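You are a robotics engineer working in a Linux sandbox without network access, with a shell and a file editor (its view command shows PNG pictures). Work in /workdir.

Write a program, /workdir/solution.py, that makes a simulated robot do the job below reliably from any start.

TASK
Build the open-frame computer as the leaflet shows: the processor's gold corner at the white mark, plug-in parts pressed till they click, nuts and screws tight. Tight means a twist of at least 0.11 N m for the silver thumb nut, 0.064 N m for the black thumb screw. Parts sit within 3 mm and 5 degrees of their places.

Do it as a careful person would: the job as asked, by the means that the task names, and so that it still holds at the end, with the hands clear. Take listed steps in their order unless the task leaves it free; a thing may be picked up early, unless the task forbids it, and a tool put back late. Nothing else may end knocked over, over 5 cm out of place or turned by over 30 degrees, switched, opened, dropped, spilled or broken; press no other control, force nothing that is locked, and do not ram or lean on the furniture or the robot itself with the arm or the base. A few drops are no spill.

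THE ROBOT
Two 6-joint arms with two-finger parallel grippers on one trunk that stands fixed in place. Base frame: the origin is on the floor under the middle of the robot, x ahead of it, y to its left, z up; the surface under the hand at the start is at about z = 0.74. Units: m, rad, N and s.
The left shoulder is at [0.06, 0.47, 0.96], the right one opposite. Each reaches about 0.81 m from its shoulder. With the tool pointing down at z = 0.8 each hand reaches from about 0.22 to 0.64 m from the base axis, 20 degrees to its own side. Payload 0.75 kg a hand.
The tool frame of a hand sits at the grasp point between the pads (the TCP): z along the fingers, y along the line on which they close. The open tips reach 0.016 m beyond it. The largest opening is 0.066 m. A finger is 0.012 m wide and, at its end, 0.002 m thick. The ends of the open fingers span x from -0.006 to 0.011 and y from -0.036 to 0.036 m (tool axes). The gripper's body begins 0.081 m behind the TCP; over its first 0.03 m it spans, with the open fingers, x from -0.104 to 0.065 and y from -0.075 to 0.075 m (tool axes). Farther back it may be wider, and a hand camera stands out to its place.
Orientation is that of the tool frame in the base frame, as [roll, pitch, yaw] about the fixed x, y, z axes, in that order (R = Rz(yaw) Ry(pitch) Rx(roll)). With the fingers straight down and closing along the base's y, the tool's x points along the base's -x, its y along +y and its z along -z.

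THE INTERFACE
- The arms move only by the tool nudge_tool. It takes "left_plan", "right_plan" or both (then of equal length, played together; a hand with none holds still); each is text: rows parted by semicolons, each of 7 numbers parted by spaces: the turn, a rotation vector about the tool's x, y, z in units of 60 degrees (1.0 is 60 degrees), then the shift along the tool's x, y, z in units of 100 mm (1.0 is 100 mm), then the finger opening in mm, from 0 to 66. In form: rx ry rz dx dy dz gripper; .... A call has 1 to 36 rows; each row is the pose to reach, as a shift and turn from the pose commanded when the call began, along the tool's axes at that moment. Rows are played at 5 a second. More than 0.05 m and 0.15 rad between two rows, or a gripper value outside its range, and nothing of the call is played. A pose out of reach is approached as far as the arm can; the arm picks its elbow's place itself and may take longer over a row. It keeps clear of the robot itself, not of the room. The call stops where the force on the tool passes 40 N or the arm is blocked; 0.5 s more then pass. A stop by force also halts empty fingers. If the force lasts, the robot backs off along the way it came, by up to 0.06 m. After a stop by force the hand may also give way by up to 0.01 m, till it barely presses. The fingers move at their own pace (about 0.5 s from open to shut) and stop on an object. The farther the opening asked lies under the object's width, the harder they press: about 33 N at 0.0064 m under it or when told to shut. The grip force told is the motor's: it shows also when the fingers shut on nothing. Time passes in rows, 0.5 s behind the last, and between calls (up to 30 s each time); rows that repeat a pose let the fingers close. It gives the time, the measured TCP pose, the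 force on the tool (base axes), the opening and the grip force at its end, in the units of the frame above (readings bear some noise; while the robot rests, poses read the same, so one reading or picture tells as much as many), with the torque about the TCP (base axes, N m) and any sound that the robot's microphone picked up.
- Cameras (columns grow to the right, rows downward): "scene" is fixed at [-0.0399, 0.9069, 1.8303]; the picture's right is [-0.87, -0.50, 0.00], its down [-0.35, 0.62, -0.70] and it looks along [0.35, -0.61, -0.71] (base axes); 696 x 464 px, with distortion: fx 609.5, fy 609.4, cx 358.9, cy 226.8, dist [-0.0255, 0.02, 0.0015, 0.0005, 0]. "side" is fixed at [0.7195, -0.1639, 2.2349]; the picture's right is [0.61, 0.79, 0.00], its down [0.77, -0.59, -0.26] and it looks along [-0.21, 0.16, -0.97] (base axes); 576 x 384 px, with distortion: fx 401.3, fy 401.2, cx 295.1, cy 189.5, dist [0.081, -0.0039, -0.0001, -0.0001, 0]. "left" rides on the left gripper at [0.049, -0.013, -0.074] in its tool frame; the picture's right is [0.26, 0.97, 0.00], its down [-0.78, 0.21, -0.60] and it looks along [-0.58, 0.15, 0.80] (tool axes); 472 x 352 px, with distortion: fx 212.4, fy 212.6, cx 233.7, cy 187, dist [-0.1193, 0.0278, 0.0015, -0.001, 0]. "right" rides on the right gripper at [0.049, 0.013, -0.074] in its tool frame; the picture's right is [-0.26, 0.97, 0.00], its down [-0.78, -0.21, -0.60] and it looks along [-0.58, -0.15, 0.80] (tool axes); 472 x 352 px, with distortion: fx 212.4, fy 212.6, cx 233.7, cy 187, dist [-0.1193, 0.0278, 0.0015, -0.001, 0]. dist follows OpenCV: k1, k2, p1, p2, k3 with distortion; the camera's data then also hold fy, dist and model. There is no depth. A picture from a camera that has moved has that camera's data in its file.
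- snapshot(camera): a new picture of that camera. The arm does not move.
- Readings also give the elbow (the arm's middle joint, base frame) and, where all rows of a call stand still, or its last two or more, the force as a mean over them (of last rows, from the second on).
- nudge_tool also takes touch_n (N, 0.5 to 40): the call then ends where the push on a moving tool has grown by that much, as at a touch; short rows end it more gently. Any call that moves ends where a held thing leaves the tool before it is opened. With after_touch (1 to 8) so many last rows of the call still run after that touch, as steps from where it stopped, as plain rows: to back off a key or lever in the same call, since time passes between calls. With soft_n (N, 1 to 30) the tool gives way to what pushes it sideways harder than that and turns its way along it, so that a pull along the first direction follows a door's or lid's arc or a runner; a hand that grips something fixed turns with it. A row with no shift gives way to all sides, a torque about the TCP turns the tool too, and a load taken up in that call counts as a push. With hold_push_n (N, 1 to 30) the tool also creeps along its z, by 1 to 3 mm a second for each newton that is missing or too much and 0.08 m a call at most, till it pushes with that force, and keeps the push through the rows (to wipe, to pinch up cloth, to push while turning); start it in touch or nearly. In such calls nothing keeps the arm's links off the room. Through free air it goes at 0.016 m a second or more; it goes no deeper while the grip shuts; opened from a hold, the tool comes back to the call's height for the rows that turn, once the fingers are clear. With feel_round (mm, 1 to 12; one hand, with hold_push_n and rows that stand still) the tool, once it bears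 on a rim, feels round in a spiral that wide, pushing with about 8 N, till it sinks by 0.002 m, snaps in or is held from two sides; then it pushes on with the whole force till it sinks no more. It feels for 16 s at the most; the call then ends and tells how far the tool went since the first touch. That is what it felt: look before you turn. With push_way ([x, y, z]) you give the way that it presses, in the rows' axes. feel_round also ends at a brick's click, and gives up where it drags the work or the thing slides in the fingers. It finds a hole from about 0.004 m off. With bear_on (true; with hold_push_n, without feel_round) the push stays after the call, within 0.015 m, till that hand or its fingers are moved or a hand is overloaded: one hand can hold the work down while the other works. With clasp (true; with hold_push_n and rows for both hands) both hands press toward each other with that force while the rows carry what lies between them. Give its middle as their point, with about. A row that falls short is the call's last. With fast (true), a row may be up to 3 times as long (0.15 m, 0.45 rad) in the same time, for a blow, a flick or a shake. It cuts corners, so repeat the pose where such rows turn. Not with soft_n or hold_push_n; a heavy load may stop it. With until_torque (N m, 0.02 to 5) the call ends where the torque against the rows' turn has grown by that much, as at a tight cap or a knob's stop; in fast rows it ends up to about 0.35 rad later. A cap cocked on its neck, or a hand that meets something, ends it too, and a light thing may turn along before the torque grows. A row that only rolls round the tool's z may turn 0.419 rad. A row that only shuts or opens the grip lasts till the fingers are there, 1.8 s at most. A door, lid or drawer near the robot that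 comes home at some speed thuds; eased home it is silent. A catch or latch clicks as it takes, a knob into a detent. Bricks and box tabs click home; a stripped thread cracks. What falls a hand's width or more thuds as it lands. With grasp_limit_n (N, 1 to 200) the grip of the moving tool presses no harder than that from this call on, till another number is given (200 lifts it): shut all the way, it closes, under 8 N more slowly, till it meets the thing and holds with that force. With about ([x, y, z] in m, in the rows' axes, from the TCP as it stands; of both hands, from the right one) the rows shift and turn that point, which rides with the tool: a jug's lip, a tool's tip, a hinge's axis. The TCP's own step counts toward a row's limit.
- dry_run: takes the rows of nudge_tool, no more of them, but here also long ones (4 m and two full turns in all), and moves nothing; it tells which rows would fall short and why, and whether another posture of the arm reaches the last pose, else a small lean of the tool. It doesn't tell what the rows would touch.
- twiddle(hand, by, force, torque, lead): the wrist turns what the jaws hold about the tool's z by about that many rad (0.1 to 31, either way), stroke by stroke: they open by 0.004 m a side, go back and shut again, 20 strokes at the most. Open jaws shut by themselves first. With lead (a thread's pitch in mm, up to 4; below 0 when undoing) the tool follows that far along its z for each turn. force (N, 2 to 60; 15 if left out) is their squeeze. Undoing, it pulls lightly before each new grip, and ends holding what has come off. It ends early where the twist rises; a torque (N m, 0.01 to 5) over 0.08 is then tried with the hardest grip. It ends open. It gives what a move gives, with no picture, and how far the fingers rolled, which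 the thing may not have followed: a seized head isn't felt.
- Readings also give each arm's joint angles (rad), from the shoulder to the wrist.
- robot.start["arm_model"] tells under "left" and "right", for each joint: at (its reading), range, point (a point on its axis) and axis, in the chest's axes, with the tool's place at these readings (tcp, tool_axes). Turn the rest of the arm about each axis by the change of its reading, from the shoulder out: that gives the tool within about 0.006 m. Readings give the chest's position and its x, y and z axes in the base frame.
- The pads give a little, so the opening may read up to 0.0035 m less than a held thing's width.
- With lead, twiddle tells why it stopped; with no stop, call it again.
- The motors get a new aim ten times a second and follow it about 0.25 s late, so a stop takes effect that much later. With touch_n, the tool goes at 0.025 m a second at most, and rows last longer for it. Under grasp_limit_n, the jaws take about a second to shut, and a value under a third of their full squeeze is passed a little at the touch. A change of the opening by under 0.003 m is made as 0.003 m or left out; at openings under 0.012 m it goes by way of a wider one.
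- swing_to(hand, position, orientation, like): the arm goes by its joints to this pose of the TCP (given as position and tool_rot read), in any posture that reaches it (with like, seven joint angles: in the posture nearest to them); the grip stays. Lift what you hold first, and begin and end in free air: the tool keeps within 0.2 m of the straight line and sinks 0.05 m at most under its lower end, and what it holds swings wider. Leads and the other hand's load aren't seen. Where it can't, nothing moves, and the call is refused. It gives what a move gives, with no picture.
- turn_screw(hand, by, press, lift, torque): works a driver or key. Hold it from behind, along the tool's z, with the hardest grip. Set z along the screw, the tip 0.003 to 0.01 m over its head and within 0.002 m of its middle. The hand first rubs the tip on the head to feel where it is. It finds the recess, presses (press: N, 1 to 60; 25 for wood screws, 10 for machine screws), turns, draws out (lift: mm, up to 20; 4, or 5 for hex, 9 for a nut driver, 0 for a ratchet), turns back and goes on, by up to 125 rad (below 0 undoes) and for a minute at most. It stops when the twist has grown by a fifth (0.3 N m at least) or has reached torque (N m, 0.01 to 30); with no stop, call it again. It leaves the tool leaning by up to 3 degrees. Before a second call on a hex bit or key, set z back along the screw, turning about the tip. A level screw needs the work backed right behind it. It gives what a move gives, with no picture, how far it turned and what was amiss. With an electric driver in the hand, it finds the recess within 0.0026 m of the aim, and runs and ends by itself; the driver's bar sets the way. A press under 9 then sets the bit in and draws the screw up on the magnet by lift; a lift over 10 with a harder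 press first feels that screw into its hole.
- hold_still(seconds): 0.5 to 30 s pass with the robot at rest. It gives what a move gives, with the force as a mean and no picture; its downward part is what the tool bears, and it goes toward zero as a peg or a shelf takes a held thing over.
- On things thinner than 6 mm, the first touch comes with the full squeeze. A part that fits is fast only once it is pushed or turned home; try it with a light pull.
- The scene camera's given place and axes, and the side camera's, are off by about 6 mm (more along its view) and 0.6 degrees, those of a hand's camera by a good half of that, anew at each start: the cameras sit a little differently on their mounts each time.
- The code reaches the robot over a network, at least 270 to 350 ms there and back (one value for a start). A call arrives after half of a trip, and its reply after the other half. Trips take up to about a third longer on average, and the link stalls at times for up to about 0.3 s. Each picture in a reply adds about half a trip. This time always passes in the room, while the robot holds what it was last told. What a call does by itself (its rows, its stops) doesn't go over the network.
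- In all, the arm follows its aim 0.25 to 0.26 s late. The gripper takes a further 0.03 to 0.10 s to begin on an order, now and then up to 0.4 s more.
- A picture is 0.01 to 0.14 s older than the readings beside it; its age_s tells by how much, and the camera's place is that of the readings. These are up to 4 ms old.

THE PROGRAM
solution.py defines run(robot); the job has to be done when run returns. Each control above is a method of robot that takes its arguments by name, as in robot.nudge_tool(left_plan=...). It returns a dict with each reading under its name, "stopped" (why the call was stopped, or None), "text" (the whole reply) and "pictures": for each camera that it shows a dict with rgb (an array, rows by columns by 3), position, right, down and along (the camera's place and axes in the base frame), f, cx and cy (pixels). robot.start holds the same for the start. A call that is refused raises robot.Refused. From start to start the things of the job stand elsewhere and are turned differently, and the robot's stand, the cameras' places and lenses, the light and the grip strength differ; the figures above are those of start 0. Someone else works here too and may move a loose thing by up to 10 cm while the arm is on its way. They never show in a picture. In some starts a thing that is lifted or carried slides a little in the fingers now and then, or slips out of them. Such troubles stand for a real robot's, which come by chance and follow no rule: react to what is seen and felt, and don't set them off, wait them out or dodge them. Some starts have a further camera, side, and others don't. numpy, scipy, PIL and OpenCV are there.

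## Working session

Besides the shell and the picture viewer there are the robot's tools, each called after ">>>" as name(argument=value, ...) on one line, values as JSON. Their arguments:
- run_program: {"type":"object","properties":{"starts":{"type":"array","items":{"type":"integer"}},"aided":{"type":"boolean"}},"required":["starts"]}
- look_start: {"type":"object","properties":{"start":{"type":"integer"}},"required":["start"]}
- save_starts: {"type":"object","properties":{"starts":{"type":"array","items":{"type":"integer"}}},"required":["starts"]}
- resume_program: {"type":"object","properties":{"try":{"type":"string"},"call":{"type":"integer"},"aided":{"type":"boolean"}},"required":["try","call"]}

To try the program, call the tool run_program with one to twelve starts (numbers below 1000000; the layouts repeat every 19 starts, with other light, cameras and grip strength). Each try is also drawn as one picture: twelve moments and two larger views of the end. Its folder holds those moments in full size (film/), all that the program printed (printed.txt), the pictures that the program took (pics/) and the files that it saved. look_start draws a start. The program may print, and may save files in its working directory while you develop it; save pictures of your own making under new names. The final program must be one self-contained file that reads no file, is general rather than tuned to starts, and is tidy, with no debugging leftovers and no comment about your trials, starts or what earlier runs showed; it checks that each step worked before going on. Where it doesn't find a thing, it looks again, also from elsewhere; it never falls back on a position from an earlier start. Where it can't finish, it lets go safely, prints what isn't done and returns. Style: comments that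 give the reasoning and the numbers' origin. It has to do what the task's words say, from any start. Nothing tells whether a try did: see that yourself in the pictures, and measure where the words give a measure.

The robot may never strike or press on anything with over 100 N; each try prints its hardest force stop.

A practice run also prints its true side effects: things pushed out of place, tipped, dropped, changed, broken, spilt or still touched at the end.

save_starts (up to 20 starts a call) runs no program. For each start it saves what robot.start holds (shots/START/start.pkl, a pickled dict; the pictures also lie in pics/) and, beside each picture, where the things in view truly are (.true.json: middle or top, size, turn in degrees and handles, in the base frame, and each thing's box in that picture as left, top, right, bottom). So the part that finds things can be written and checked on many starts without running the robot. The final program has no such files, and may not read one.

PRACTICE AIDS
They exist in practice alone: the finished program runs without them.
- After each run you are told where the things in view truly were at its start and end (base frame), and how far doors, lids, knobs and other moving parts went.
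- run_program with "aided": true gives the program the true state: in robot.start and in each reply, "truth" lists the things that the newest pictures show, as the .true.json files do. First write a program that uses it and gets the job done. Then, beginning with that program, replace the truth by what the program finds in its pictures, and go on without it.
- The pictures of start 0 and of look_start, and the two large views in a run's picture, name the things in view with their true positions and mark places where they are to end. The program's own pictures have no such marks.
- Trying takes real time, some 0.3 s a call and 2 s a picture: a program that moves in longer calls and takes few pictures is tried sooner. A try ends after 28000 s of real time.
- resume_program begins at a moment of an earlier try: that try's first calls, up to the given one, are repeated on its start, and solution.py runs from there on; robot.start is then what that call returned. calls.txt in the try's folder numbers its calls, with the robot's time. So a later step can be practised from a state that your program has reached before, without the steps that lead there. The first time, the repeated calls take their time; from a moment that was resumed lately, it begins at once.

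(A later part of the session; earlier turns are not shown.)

View /tmp/a.png

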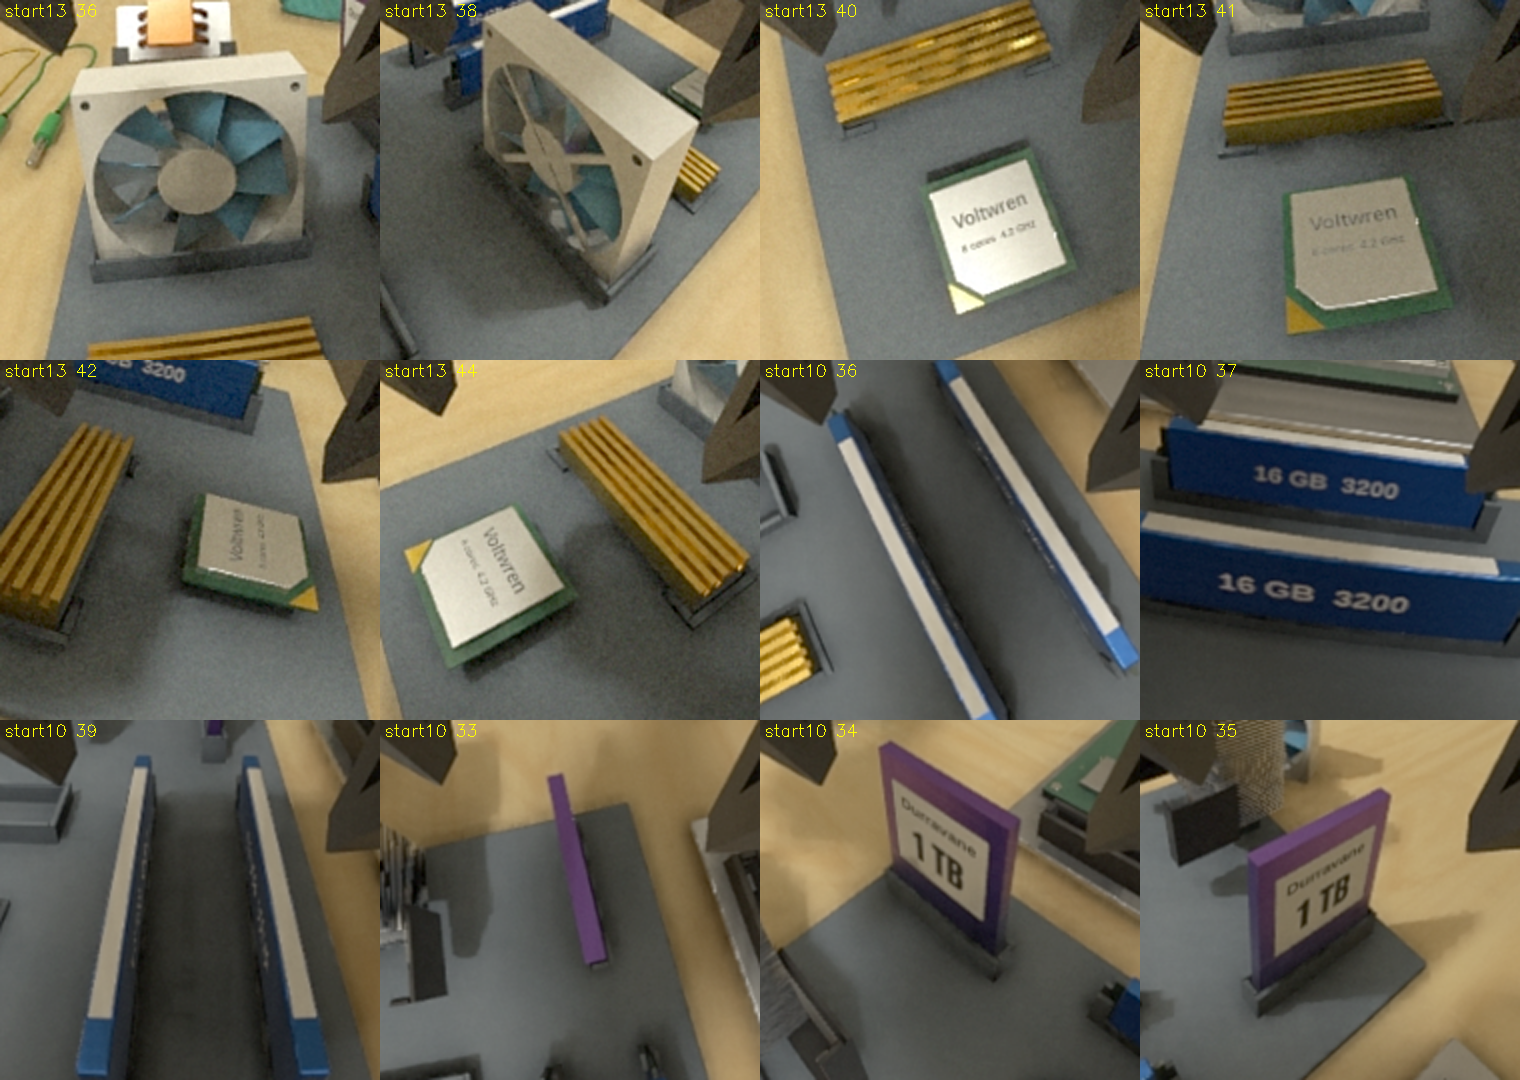

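```bash
cd /workdir; ls -la . dev dev/m src runs
```

```text
.:
total 48
drwxr-xr-x  8 agent agent 4096 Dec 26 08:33 .
drwxr-xr-x 22 root  root  4096 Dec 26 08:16 ..
drwxr-xr-x  3 agent agent 4096 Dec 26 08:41 dev
drwxr-xr-x  2 agent agent 4096 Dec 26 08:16 pics
drwxr-xr-x  9 agent agent 4096 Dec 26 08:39 runs
drwxr-xr-x 21 agent agent 4096 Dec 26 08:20 shots
-rw-r--r--  1 agent agent  565 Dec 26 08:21 show_true.py
-rw-r--r--  1 agent agent 6152 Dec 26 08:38 solution.py
drwxr-xr-x  2 agent agent 4096 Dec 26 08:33 src
drwxr-xr-x  3 agent agent 4096 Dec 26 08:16 start0

dev:
total 56
drwxr-xr-x 3 agent agent 4096 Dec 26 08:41 .
drwxr-xr-x 8 agent agent 4096 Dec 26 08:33 ..
-rw-r--r-- 1 agent agent 3273 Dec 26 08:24 arm0.py
-rw-r--r-- 1 agent agent  462 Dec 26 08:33 build.py
-rw-r--r-- 1 agent agent  416 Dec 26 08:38 crop.py
-rw-r--r-- 1 agent agent 2842 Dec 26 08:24 e1.py
-rw-r--r-- 1 agent agent 2036 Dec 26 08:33 e2.py
-rw-r--r-- 1 agent agent  571 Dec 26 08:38 e3.py
-rw-r--r-- 1 agent agent 5171 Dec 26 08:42 fitm.py
-rw-r--r-- 1 agent agent 2308 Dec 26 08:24 kin.py
drwxr-xr-x 2 agent agent 4096 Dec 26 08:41 m
-rw-r--r-- 1 agent agent  881 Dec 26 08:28 sheet.py
-rw-r--r-- 1 agent agent 1635 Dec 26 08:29 util.py

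dev/m:
total 16
drwxr-xr-x 2 agent agent 4096 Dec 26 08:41 .
drwxr-xr-x 3 agent agent 4096 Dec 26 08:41 ..
-rw-r--r-- 1 agent agent  298 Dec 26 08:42 finger.txt
-rw-r--r-- 1 agent agent 2318 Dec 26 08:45 frame.txt

runs:
total 36
drwxr-xr-x 9 agent agent 4096 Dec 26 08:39 .
drwxr-xr-x 8 agent agent 4096 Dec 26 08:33 ..
drwxr-xr-x 3 agent agent 4096 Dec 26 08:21 002_start10
drwxr-xr-x 4 agent agent 4096 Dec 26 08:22 003_start10
drwxr-xr-x 4 agent agent 4096 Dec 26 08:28 004_start10
drwxr-xr-x 4 agent agent 4096 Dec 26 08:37 005_start13
drwxr-xr-x 4 agent agent 4096 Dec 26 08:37 005_start4
drwxr-xr-x 4 agent agent 4096 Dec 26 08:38 005_start9
drwxr-xr-x 4 agent agent 4096 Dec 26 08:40 006_start13

src:
total 36
drwxr-xr-x 2 agent agent  4096 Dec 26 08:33 .
drwxr-xr-x 8 agent agent  4096 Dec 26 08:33 ..
-rw-r--r-- 1 agent agent  8929 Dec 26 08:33 a_geom.py
-rw-r--r-- 1 agent agent   914 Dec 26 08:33 b_mat.py
-rw-r--r-- 1 agent agent 11868 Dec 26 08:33 d_vision.py
```

```bash
cd /workdir; cat src/a_geom.py src/b_mat.py
```

```text
import itertools

import cv2
import numpy as np
from scipy.ndimage import gaussian_filter1d
from scipy.spatial import ConvexHull
from scipy.spatial.transform import Rotation

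MM = 0.001
DEG = np.pi / 180
X, Y, Z = np.eye(3)
RANDOM = np.random.default_rng(0)


# ----------------------------------------------------------------------------------------------
# Poses: 4 x 4 matrices in metres. A small change of a pose is six numbers, a shift and a
# rotation vector, both in the parent's axes and about the pose's own origin.
# ----------------------------------------------------------------------------------------------

def norm(v):
    return float(np.linalg.norm(v))


def unit(v):
    return np.asarray(v, float) / norm(v)


def turn(w):
    return cv2.Rodrigues(np.asarray(w, float))[0]


def turn_of(R):
    return Rotation.from_matrix(R).as_rotvec()


def rx(degrees):
    return turn(X * degrees * DEG)


def ry(degrees):
    return turn(Y * degrees * DEG)


def rz(degrees):
    return turn(Z * degrees * DEG)


def pose(R=np.eye(3), p=(0, 0, 0)):
    T = np.eye(4)
    T[:3, :3], T[:3, 3] = R, p
    return T


def at(x, y, z, R=np.eye(3)):
    """A pose whose place is given in millimetres."""
    return pose(R, np.array([x, y, z]) * MM)


def inv(T):
    return pose(T[:3, :3].T, -T[:3, :3].T @ T[:3, 3])


def apply(T, points):
    return np.asarray(points) @ T[:3, :3].T + T[:3, 3]


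def moved(T, shift):
    return pose(T[:3, :3], T[:3, 3] + shift)


def changed(T, d):
    return pose(turn(d[3:]) @ T[:3, :3], T[:3, 3] + d[:3])


def change(A, B):
    """The change that takes pose A to pose B."""
    return np.r_[B[:3, 3] - A[:3, 3], turn_of(B[:3, :3] @ A[:3, :3].T)]


def lever(r):
    """Carries a small change to a point that lies r away on the same rigid body."""
    A = np.eye(6)
    A[:3, 3:] = [[0, r[2], -r[1]], [-r[2], 0, r[0]], [r[1], -r[0], 0]]
    return A


def both(R):
    return np.kron(np.eye(2), R)


def spread(shift, angle):
    """The covariance of a pose from standard deviations in mm and degrees (one or three each)."""
    return np.diag(np.r_[np.ones(3) * shift * MM, np.ones(3) * angle * DEG] ** 2)


def angle_between(a, b):
    return float(np.arccos(np.clip(unit(a) @ unit(b), -1, 1)))


def aligning(a, b):
    """The smallest rotation that takes direction a to direction b."""
    return Rotation.align_vectors([b], [a])[0].as_matrix()


# ----------------------------------------------------------------------------------------------
# Shapes: every thing is a list of convex solids, each the hull of its corners (mm) and a material.
# ----------------------------------------------------------------------------------------------

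def box(material, x, y, z):
    """Each of x, y, z is a range, or a half width about zero."""
    spans = [(-s, s) if np.isscalar(s) else s for s in (x, y, z)]
    return [(np.array(list(itertools.product(*spans)), float), material)]


def prism(material, outline, span, axis=2):
    """A convex outline in the other two axes, drawn out along one axis."""
    return [(np.array([np.insert(np.array(p, float), axis, h) for h in span for p in outline]), material)]


def rod(material, centre, radius, span, axis=2, end_radius=None, sides=16):
    """A cylinder, or with end_radius a cone."""
    a = (np.arange(sides) + 0.5) * 2 * np.pi / sides
    ring = np.c_[np.cos(a), np.sin(a)] / np.cos(np.pi / sides) ** 0.5
    radii = radius, radius if end_radius is None else end_radius
    return [(np.vstack([np.insert(ring * r + centre, axis, h, axis=1) for r, h in zip(radii, span)]), material)]


def placed(solids, *shifts):
    return [(points + shift, material) for shift in shifts for points, material in solids]


def mirrored(solids, *axes):
    for axis in axes:
        solids = solids + [(points * np.where(np.arange(3) == axis, -1, 1), m) for points, m in solids]
    return solids


class Shape:
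    """Solids prepared for ray casting, distance tests and edge tracking."""

    def __init__(self, solids):
        self.corners = [points * MM for points, _ in solids]
        self.material = np.array([MATERIAL[m] for _, m in solids])
        self.points = np.vstack(self.corners)
        self.low = np.array([c.min(0) for c in self.corners])
        self.high = np.array([c.max(0) for c in self.corners])
        self.centre = (self.low.min(0) + self.high.max(0)) / 2
        self.radius = norm(self.high.max(0) - self.centre)
        planes, edges, skin, first = [], [], [], 0
        for k, corners in enumerate(self.corners):
            hull = ConvexHull(corners)
            eq = hull.equations
            planes.append(eq[np.unique(eq.round(5), axis=0, return_index=True)[1]])
            for i, j in zip(*np.nonzero(hull.neighbors > np.arange(len(eq))[:, None])):
                other = hull.neighbors[i, j]
                if eq[i, :3] @ eq[other, :3] < 0.9999:
                    edges.append((*(np.delete(hull.simplices[i], j) + first), k, *eq[i, :3], *eq[other, :3]))
            skin += [(*corners[s].ravel(), *e[:3], k) for s, e in zip(hull.simplices, eq)]
            first += len(corners)
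        most = max(len(p) for p in planes)
        self.planes = np.array([p[np.arange(most) % len(p)] for p in planes], np.float32)
        self.skin = np.array(skin)
        self.sample_edges(np.array(edges))

    def sample_edges(self, edges, step=1.5 * MM):
        """Points along the edges; the golden-ratio rank thins them evenly at any viewing distance."""
        ends = edges[:, :2].astype(int)
        along = self.points[ends[:, 1]] - self.points[ends[:, 0]]
        length = np.linalg.norm(along, axis=1)
        count = np.clip(np.round(length / step), 1, 200).astype(int)
        e = np.repeat(np.arange(len(edges)), count)
        share = np.concatenate([(np.arange(n) + 0.5) / n for n in count])
        point = self.points[ends[e, 0]] + along[e] * share[:, None]
        bare = self.distance(point, MM) > -0.05 * MM
        e = e[bare]
        self.edge_ends, self.edge_share, self.edge_point = ends[e], share[bare], point[bare]
        self.edge_step = (along / count[:, None])[e]
        self.edge_faces = edges[e, 3:].reshape(-1, 2, 3)
        self.edge_solid = edges[e, 2].astype(int)
        self.edge_rank = np.arange(len(e)) * 0.618034 % 1

    def surface(self, count):
        """Random points of the outer surface: places, normals, materials and the area each stands for."""
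        corners = self.skin[:, :9].reshape(-1, 3, 3)
        area = np.linalg.norm(np.cross(corners[:, 1] - corners[:, 0], corners[:, 2] - corners[:, 0]), axis=1) / 2
        k = np.searchsorted(np.cumsum(area), (np.arange(count) + 0.5) / count * area.sum())
        point = np.einsum('nk,nkd->nd', np.random.default_rng(1).dirichlet(np.ones(3), count), corners[k])
        normal = self.skin[k, 9:12]
        bare = self.distance(point + normal * 0.1 * MM, MM) > 0
        return point[bare], normal[bare], self.material[self.skin[k[bare], 12].astype(int)], area.sum() / count

    def distance(self, points, reach):
        """How far each point is outside the shape (negative inside), up to reach."""
        result = np.full(len(points), reach)
        close = np.nonzero(((points > self.low.min(0) - reach) & (points < self.high.max(0) + reach)).all(1))[0]
        if len(close):
            p = points[close].astype(np.float32)
            near = np.ones((len(p), len(self.low)), bool)
            for a in range(3):
                near &= (p[:, a, None] > self.low[:, a] - reach) & (p[:, a, None] < self.high[:, a] + reach)
            i, k = np.nonzero(near)
            planes = self.planes[k]
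            np.minimum.at(result, close[i], (np.einsum('nfd,nd->nf', planes[..., :3], p[i]) + planes[..., 3]).max(1))
        return result

    def cast(self, eye, rays):
        """First hits of rays from one point: which rays hit, how far along, the solid and the normal."""
        rays = rays.astype(np.float32)
        with np.errstate(divide='ignore', invalid='ignore'):
            enter, leave = np.float32(0), np.float32(np.inf)
            for a in range(3):
                t0, t1 = ((end[:, a] - eye[a]).astype(np.float32) / rays[:, a, None] for end in (self.low, self.high))
                enter, leave = np.maximum(enter, np.minimum(t0, t1)), np.minimum(leave, np.maximum(t0, t1))
            i, k = np.nonzero(enter <= leave)
            slope = np.einsum('nfd,nd->nf', self.planes[k, :, :3], rays[i])
            t = -(self.planes[..., :3] @ eye + self.planes[..., 3]).astype(np.float32)[k] / slope
        entries = np.where(slope < 0, t, -np.inf)
        enter, leave = entries.max(1), np.where(slope >= 0, t, np.inf).min(1)
        hits = np.nonzero((enter <= leave) & (enter > 0))[0]
        hits = hits[np.lexsort((enter[hits], i[hits]))]
        hits = hits[np.unique(i[hits], return_index=True)[1]]
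        return i[hits], enter[hits], k[hits], self.planes[k[hits], entries[hits].argmax(1), :3]


# Materials: the usual colour (sRGB) of a face that looks up, and whether it mirrors its
# surroundings, in which case an edge on it may go from light to dark either way.
MATERIALS = dict(
    unknown=(110, 100, 85, True), hand=(35, 33, 30, False), wood=(185, 150, 90, False),
    mat=(72, 75, 78, False), board=(52, 72, 48, False), metal=(135, 122, 100, True),
    white=(185, 172, 145, False), black=(28, 26, 22, False), grey=(72, 66, 58, False),
    gold=(160, 115, 15, False), blue=(48, 48, 75, False), navy=(12, 35, 78, False),
    red=(135, 15, 8, False), orange=(175, 80, 22, False), teal=(20, 110, 85, False),
    purple=(75, 25, 75, False), copper=(125, 62, 22, False), fins=(70, 62, 50, True),
    sky=(60, 115, 140, False))
MATERIAL = {name: k for k, name in enumerate(MATERIALS)}
COLOUR = np.array([m[:3] for m in MATERIALS.values()], np.float32)
SHINY = np.array([m[3] for m in MATERIALS.values()])
```

```bash
cd /workdir; cat src/d_vision.py; cat dev/kin.py dev/arm0.py dev/build.py
```

```text
# ----------------------------------------------------------------------------------------------
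# Pictures, and fitting a shape's edges to them.
# ----------------------------------------------------------------------------------------------

def opponent(rgb):
    """Log brightness and two log colour ratios: a change of light only shifts the first."""
    r, g, b = np.moveaxis(np.log(np.asarray(rgb, np.float32) + 12), -1, 0)
    return np.stack([(r + g + b) / 3, 1.2 * (r - g), 0.6 * (r + g) - 1.2 * b], -1)


class View:
    """A picture without its lens distortion. T is the camera's pose, scene the (shape, pose) pairs in it."""

    def __init__(self, picture):
        height, width = picture['rgb'].shape[:2]
        self.f = picture['f']
        # Barrel distortion squeezes the rim, so the straightened picture needs a border.
        border = 48 if picture['dist'][0] < -0.05 else 0
        self.size = np.array([width, height]) + 2 * border
        self.middle = np.array([picture['cx'], picture['cy']]) + border
        raw = np.array([[self.f, 0, picture['cx']], [0, picture['fy'], picture['cy']], [0, 0, 1]])
        flat = np.array([[self.f, 0, self.middle[0]], [0, self.f, self.middle[1]], [0, 0, 1]])
        u, v = cv2.initUndistortRectifyMap(raw, np.array(picture['dist'], float), None, flat,
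                                           tuple(map(int, self.size)), cv2.CV_32FC1)
        self.rgb = cv2.remap(picture['rgb'], u, v, cv2.INTER_CUBIC, borderMode=cv2.BORDER_REPLICATE)
        self.valid = (u > 2) & (v > 2) & (u < width - 3) & (v < height - 3)
        self.image = opponent(self.rgb)
        self.T = pose(Rotation.from_matrix(np.c_[picture['right'], picture['down'], picture['along']]).as_matrix(),
                      picture['position'])
        self.scene = {}

    def project(self, points):
        """Pixels and depths of points given in the base frame."""
        p = (points - self.T[:3, 3]) @ self.T[:3, :3]
        return p[..., :2] / np.maximum(p[..., 2:], 1e-3) * self.f + self.middle, p[..., 2]

    def rays(self, pixels):
        """Directions in the base frame, one unit of depth long."""
        flat = (pixels - self.middle) / self.f
        return np.concatenate([flat, np.ones_like(flat[..., :1])], -1) @ self.T[:3, :3].T

    def lookup(self, plane, pixels):
        u, v = (np.clip(np.rint(pixels[..., a]), 0, self.size[a] - 1).astype(int) for a in (0, 1))
        return plane[v, u]

    def inside(self, pixels):
        return self.lookup(self.valid, pixels) & (pixels >= 0).all(-1) & (pixels < self.size).all(-1)

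    def cast(self, pixels, scene):
        """What the scene shows at these pixels: depth, index of the thing (-1: none), material, normal."""
        rays = self.rays(pixels.reshape(-1, 2))
        lengths = np.linalg.norm(rays, axis=1)
        depth, thing = np.full(len(rays), np.inf), np.full(len(rays), -1)
        material, normal = np.zeros(len(rays), int), np.zeros((len(rays), 3))
        for n, (shape, T) in enumerate(scene.values()):
            to_centre = apply(T, shape.centre) - self.T[:3, 3]
            gap = to_centre @ to_centre - shape.radius ** 2
            near = np.nonzero(rays @ to_centre >= (lengths * np.sqrt(gap) if gap > 0 else -np.inf))[0]
            for part in np.array_split(near, 1 + len(near) // 20000) if len(near) else ():
                i, t, solid, face = shape.cast(apply(inv(T), self.T[:3, 3]), rays[part] @ T[:3, :3])
                front = t < depth[part[i]]
                i = part[i[front]]
                depth[i], thing[i], material[i] = t[front], n, shape.material[solid[front]]
                normal[i] = face[front] @ T[:3, :3].T
        size = pixels.shape[:-1]
        return depth.reshape(size), thing.reshape(size), material.reshape(size), normal.reshape(*size, 3)


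def shaded(material, normal):
    """Expected colours: the light comes from above, so upright faces are about a quarter darker."""
    return COLOUR[material] * (0.75 + 0.25 * normal[..., 2:]).astype(np.float32)


class Edges:
    """The visible edge points of one thing, each with how well the picture fits at offsets across it."""
    HALF, RANGE = 6, 16  # samples on each side: of the expected profile, of the search

    def __init__(self, view, name, T, step, most=700):
        shape = view.scene[name][0]
        scene = {**view.scene, name: (shape, T)}
        self.step = step
        facing = np.einsum('nkd,nd->nk', shape.edge_faces, apply(inv(T), view.T[:3, 3]) - shape.edge_point) > 0
        sharp = (shape.edge_faces[:, 0] * shape.edge_faces[:, 1]).sum(1) < 0.85
        k = np.nonzero(np.where(sharp, facing.any(1), facing[:, 0] != facing[:, 1]))[0]
        points = apply(T, shape.edge_point[k])
        pixels, depth = view.project(points)
        along = view.project(points + shape.edge_step[k] @ T[:3, :3].T)[0] - pixels
        length = np.linalg.norm(along, axis=1) * (view.inside(pixels) & (depth > 0.02))
        pitch = max(3, 2 * step, length.sum() / (2.5 * most))
        keep = np.nonzero(shape.edge_rank[k] < length / pitch)[0]
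        seen = view.cast(pixels[keep], scene)[0] > depth[keep] - 0.7 * MM
        keep = keep[seen]
        along = along[keep] / length[keep, None]
        across = along[:, ::-1] * [1, -1]

        offsets = (np.arange(2 * self.HALF) - self.HALF + 0.5) * step
        far, thing, material, normal = view.cast(pixels[keep, None] + offsets[:, None] * across[:, None], scene)
        own = thing == list(scene).index(name)
        a, b = self.HALF - 1, self.HALF
        same = material[:, a] == material[:, b]
        real = (own[:, a] | own[:, b]) & ~(same & ((normal[:, a] * normal[:, b]).sum(1) > 0.9))
        # Where a hand passes in front, its rough outline could be taken for the thing's.
        real &= ~(~own & (material == MATERIAL['hand']) & (far < depth[keep, None] + 3 * MM)).any(1)
        keep, along, across = keep[real], along[real], across[real]
        self.index, self.pixels, self.across = k[keep], pixels[keep], across
        self.count = len(keep)
        if self.count == 0:
            return
        self.either_way = (same | SHINY[material[:, a]] | SHINY[material[:, b]])[real]
        self.weight = np.where(self.either_way, 0.5, 1.0)
        self.match(view, along, opponent(shaded(material[real], normal[real])))

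        # Pixels across the edge for each metre that the point moves, then for each change of the pose.
        flat = (self.pixels - view.middle) / view.f
        self.pull = np.c_[across, -(across * flat).sum(1)] @ view.T[:3, :3].T * (view.f / depth[keep, None])
        self.J = np.c_[self.pull, np.cross(points[keep] - T[:3, 3], self.pull)]

    def match(self, view, along, expected):
        """Correlates the expected change of colour across each edge with the picture's, at every offset."""
        step, reach = self.step, self.HALF + self.RANGE
        offsets = (np.arange(2 * reach) - reach + 0.5) * step
        line = self.pixels[:, None] + offsets[:, None] * self.across[:, None]
        image = cv2.GaussianBlur(view.image, (0, 0), max(0.5, 0.8 * step))
        profile = sum(cv2.remap(image, (line + along[:, None] * s * max(1, step)).astype(np.float32), None,
                                cv2.INTER_LINEAR, borderMode=cv2.BORDER_REPLICATE) for s in (-1, 0, 1)) / 3
        slope = np.lib.stride_tricks.sliding_window_view(np.diff(profile, axis=1), 2 * self.HALF - 1, axis=1)
        taps = np.arange(2 * self.HALF - 1) - self.HALF + 1
        window, blur = np.exp(-taps ** 2 / 32), max(1, 0.95 / step)
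        wanted = gaussian_filter1d(np.diff(expected, axis=1), blur, axis=1, mode='constant')
        bump = np.exp(-taps ** 2 / (2 * blur ** 2))
        # A contrast of about 0.12 in log units is where an edge begins to stand out of the grain.
        energy = np.sqrt(np.einsum('nsct,t->ns', slope ** 2, window) + 0.12 ** 2 / (3.5 * blur))
        signed = np.einsum('nsct,ntc->ns', slope, wanted * window[:, None])
        signed /= np.sqrt(np.einsum('ntc,t->n', wanted ** 2, window) + 1e-6)[:, None]
        plain = np.linalg.norm(slope @ (bump * window), axis=2) / np.sqrt(bump ** 2 @ window)
        self.fit = np.clip(np.where(self.either_way[:, None], plain, signed) / energy, 0, 1) ** 3

        # The nearest peak of the fit for each offset, to a fraction of a sample.
        f, grid = self.fit, np.arange(2 * self.RANGE + 1)
        left, mid, right = f[:, :-2], f[:, 1:-1], f[:, 2:]
        top = (mid >= left) & (mid > right) & (mid > 0.1)
        self.peak_at = (grid[1:-1] - self.RANGE + 0.5 * (right - left) / (2 * mid - left - right + 1e-6)) * step
        self.peak = mid * top

    def score(self, changes):
        """The summed fit after each of many changes of the pose."""
        k = np.rint(changes @ self.J.T / self.step).astype(int) + self.RANGE
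        inside = (k >= 0) & (k <= 2 * self.RANGE)
        return np.where(inside, self.fit[np.arange(self.count), np.clip(k, 0, 2 * self.RANGE)], 0.1) @ self.weight

    def targets(self, offsets, width):
        """For points at these offsets: the offset of the edge that each belongs to, and how sure that is."""
        vote = self.peak * np.exp(-0.5 * np.minimum(((self.peak_at - offsets[:, None]) / width) ** 2, 60))
        best = (np.arange(self.count), vote.argmax(1))
        return self.peak_at[best], vote[best] * self.weight


class Fit:
    """The pose of one thing in one view, from a guess T with covariance cov."""
    # Neighbouring edge points err alike, so each counts as if it were good to only this many pixels.
    PIXEL = 1.6

    def __init__(self, view, name, T, cov):
        self.T, self.info, self.quality, self.count = T, np.zeros((6, 6)), 0.0, 0
        prior = np.linalg.inv(cov)
        edges = Edges(view, name, T, 1.0, 300)
        if edges.count < 8:
            return
        doubt = np.sqrt(np.einsum('ni,ij,nj->n', edges.J, cov, edges.J).mean())
        steps = [s for s, least in ((3.0, 14), (2.0, 6), (1.0, 1.5)) if doubt > least] + [0.7, 0.5]
        for step in steps:
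            edges = Edges(view, name, self.T, step, 400 if step >= 1 else 700)
            if edges.count < 8:
                self.T, self.info = T, np.zeros((6, 6))
                return
            so_far = change(T, self.T)
            starts = self.scatter(edges, prior, so_far) if step >= 1 else [np.zeros(6)]
            results = [self.polish(edges, prior, so_far, d) for d in starts]
            _, d, self.info, sure = max(results, key=lambda r: r[0])
            self.T = changed(self.T, d)
        self.edges, self.sure = edges, sure
        self.count, self.quality = edges.count, sure.sum() / edges.weight.sum()

    @staticmethod
    def scatter(edges, prior, so_far):
        """Random changes within the prior and the edges' search range; the best are starts for polishing."""
        cov = np.linalg.inv(prior + edges.J.T @ edges.J / edges.count / (0.3 * edges.RANGE * edges.step) ** 2)
        root = np.linalg.cholesky(cov)
        best = np.zeros((1, 6))
        for size in (1.2, 0.5, 0.25):
            tries = np.vstack([best, best[RANDOM.integers(len(best), size=700)]
                               + RANDOM.normal(size=(700, 6)) @ root.T * size])
            merit = edges.score(tries) - np.einsum('ni,ij,nj->n', tries + so_far, prior, tries + so_far)
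            best = tries[np.argsort(-merit)[:12]]
        return [np.zeros(6), *best[:9:3]]

    def polish(self, edges, prior, so_far, d):
        for width in np.array([2.5, 2, 1.6, 1.4, 1.2, 1.2]) * max(edges.step, 0.7):
            target, sure = edges.targets(edges.J @ d, width)
            weighted = edges.J.T * sure / (self.PIXEL * max(edges.step, 1)) ** 2
            info = weighted @ edges.J
            d = np.linalg.solve(info + prior, weighted @ target - prior @ so_far)
        return sure.sum() - (d + so_far) @ prior @ (d + so_far), d, info, sure
import numpy as np
from scipy.spatial.transform import Rotation as Rot

def rv(w): return Rot.from_rotvec(w).as_matrix()
def logR(R): return Rot.from_matrix(R).as_rotvec()
def pose(R=None, p=None):
    T = np.eye(4)
    if R is not None: T[:3, :3] = R
    if p is not None: T[:3, 3] = p
    return T
def inv(T): return pose(T[:3, :3].T, -T[:3, :3].T @ T[:3, 3])
def unit(v):
    v = np.asarray(v, float); return v / np.linalg.norm(v)
def Rx(a): c, s = np.cos(a), np.sin(a); return np.array([[1, 0, 0], [0, c, -s], [0, s, c]])
def Ry(a): c, s = np.cos(a), np.sin(a); return np.array([[c, 0, s], [0, 1, 0], [-s, 0, c]])
def Rz(a): c, s = np.cos(a), np.sin(a); return np.array([[c, -s, 0], [s, c, 0], [0, 0, 1]])
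def rx(d): return Rx(np.radians(d))
def ry(d): return Ry(np.radians(d))
def rz(d): return Rz(np.radians(d))
DOWN = np.diag([-1., 1, -1])
def wrap(a): return (a + np.pi) % (2 * np.pi) - np.pi
LIM = np.array([[-3.054, 3.054], [-1.815, 1.222], [.035, 3.107], [-3.054, 3.054], [-1.833, 2.199], [-3.054, 3.054]])
UP = np.hypot(.0595, .3); UPA = np.arctan2(.0595, .3)

class Kin:
    def __init__(s, side):
        s.sg = -1. if side == 'left' else 1.
        s.sh = np.array([.06, -.47 * s.sg, .96])
    def fk(s, q):
        R1 = Rz(s.sg * q[0]); R2 = R1 @ Ry(q[1]); R3 = R2 @ Ry(q[2])
        el = s.sh + R2 @ [.0595, 0, .3]; w = el + R3[:, 2] * .3
        R = R3 @ Rz(s.sg * q[3]) @ Ry(q[4]) @ Rz(s.sg * q[5])
        return pose(R, w + R[:, 2] * .2)
    def ik(s, T, flip=False):
        w = T[:3, 3] - T[:3, 2] * .2 - s.sh
        d = np.linalg.norm(w)
        c = (d * d - UP * UP - .09) / (2 * UP * .3)
        if abs(c) > 1: return None
        b = np.arccos(c); q0 = np.arctan2(w[1], w[0])
        a = np.arctan2(np.hypot(w[0], w[1]), w[2]) - np.arctan2(.3 * np.sin(b), UP + .3 * c)
        q1, q2 = a - UPA, b + UPA
        M = (Rz(q0) @ Ry(q1 + q2)).T @ T[:3, :3]
        q4 = np.arccos(np.clip(M[2, 2], -1, 1)); q3 = np.arctan2(M[1, 2], M[0, 2]); q5 = np.arctan2(M[2, 1], -M[2, 0])
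        if flip: q3, q4, q5 = wrap(q3 + np.pi), -q4, wrap(q5 + np.pi)
        return np.array([s.sg * q0, q1, q2, s.sg * q3, q4, s.sg * q5])
    def margin(s, T):
        q = s.ik(T)
        if q is None: return -1
        return min((q - LIM[:, 0]).min(), (LIM[:, 1] - q).min(), q[2] - UPA - .25, q[4] - .2)
def read_pose(o, side): return pose(Rot.from_euler('xyz', o[side + '_tool_rot']).as_matrix(), o[side + '_position'])
def cam_pose(p): return pose(Rot.from_matrix(np.c_[p['right'], p['down'], p['along']]).as_matrix(), p['position'])
import pickle, time
LOG = []
class Arm:
    def __init__(s, robot, side):
        s.r, s.side, s.k = robot, side, Kin(side)
        s.o = robot.start
        s.T = read_pose(robot.start, side); s.cmd = s.T.copy(); s.g = robot.start[side + '_width'] * 1000
        sg = s.k.sg
        s.X = pose(Rot.from_matrix(np.c_[[-.26 * sg, .97, 0], [-.78, -.21 * sg, -.6], [-.58, -.15 * sg, .8]]).as_matrix(), [.049, .013 * sg, -.074])
    def take(s, o):
        s.o = o; s.T = read_pose(o, s.side)
    def go(s, T, g=None, step=.045, hold=0, verbose=True, **kw):
        g = s.g if g is None else g
        D = inv(s.cmd) @ T; d = D[:3, 3]; w = logR(D[:3, :3])
        n = int(max(1, np.ceil(np.linalg.norm(d) / step), np.ceil(np.linalg.norm(w) / .14)))
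        rows = ['%.5f %.5f %.5f %.5f %.5f %.5f %.1f' % (*(w * k / n / (np.pi / 3)), *(d * k / n * 10), min(66, g)) for k in list(range(1, n + 1)) + [n] * hold]
        o = s.r.nudge_tool(**{s.side + '_plan': ';'.join(rows)}, **kw)
        s.take(o); s.cmd, s.g = T.copy(), g
        E = inv(T) @ s.T
        if verbose: print(s.side, 't', o['t'], 'cmd', T[:3, 3].round(4), 'err mm', ((s.T - T)[:3, 3] * 1000).round(1), 'deg', np.degrees(logR(E[:3, :3])).round(2), 'F', o[s.side + '_contact_force'], 'w', o[s.side + '_width'], o['stopped'] or '', extra(o))
        if o['stopped'] or np.linalg.norm(E[:3, 3]) > .02: s.cmd = s.T.copy()
        return o
    def snap(s, tag=''):
        o = s.r.snapshot(camera=s.side); p = o['pictures'][s.side]
        LOG.append(dict(tag=tag, side=s.side, pic=p, T=s.T.copy(), cmd=s.cmd.copy(), q=np.array(s.o[s.side + '_joint angles'])[[0, 1, 3, 4, 5, 6]], w=s.o[s.side + '_width'], truth=o.get('truth')))
        return p
    def look_pose(s, target, dist, az, el, aim=(0, -.35), rolls=(0, 30, -30, 60, -60, 90, -90, 130, -130, 180)):
        """camera at dist from target, seen from azimuth az / elevation el; the target shows at aim (normalised image coordinates)"""
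        d = -np.array([np.cos(np.radians(el)) * np.cos(np.radians(az)), np.cos(np.radians(el)) * np.sin(np.radians(az)), np.sin(np.radians(el))])
        c = np.array(target) - d * dist
        a = s.X[:3, :3] @ unit([aim[0], aim[1], 1]); best = None
        for roll in range(0, 360, 10):
            R0 = Rot.align_vectors([d], [a])[0].as_matrix(); R = rv(d * np.radians(roll)) @ R0
            T = pose(R, c - R @ s.X[:3, 3]); m = s.k.margin(T)
            if m < .05: continue
            q = s.k.ik(T)
            tips = [T[:3, 3] + R @ v for v in ([0, .04, .016], [0, -.04, .016], [-.104, 0, -.081], [.065, 0, -.081], [0, .075, -.081], [0, -.075, -.081])]
            sc = min(t[2] for t in tips) - .02 * abs(q[3]) - .01 * abs(q[5])
            if best is None or sc > best[0]: best = (sc, T, min(t[2] for t in tips))
        return best
def extra(o):
    known = ('t:', 'left_', 'right_', 'chest', 'left joints allow', 'right joints allow')
    return [l for l in o['text'].split('\n') if not l.startswith(known)] or ''
def save_log(name='log.pkl'): pickle.dump(LOG, open(name, 'wb'))
"""concatenate the sources into one module"""
import sys,glob,types
def text(files): return ''.join(open(f).read() for f in files)
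def load(upto='z'):
    m=types.ModuleType('S'); 
    for f in sorted(glob.glob('/workdir/src/*.py')):
        if f.split('/')[-1][0]<=upto: exec(compile(open(f).read(),f,'exec'),m.__dict__)
    return m
if __name__=='__main__':
    open('/workdir/solution.py','w').write(text(sorted(glob.glob('/workdir/src/*.py'))+sys.argv[1:]))
```

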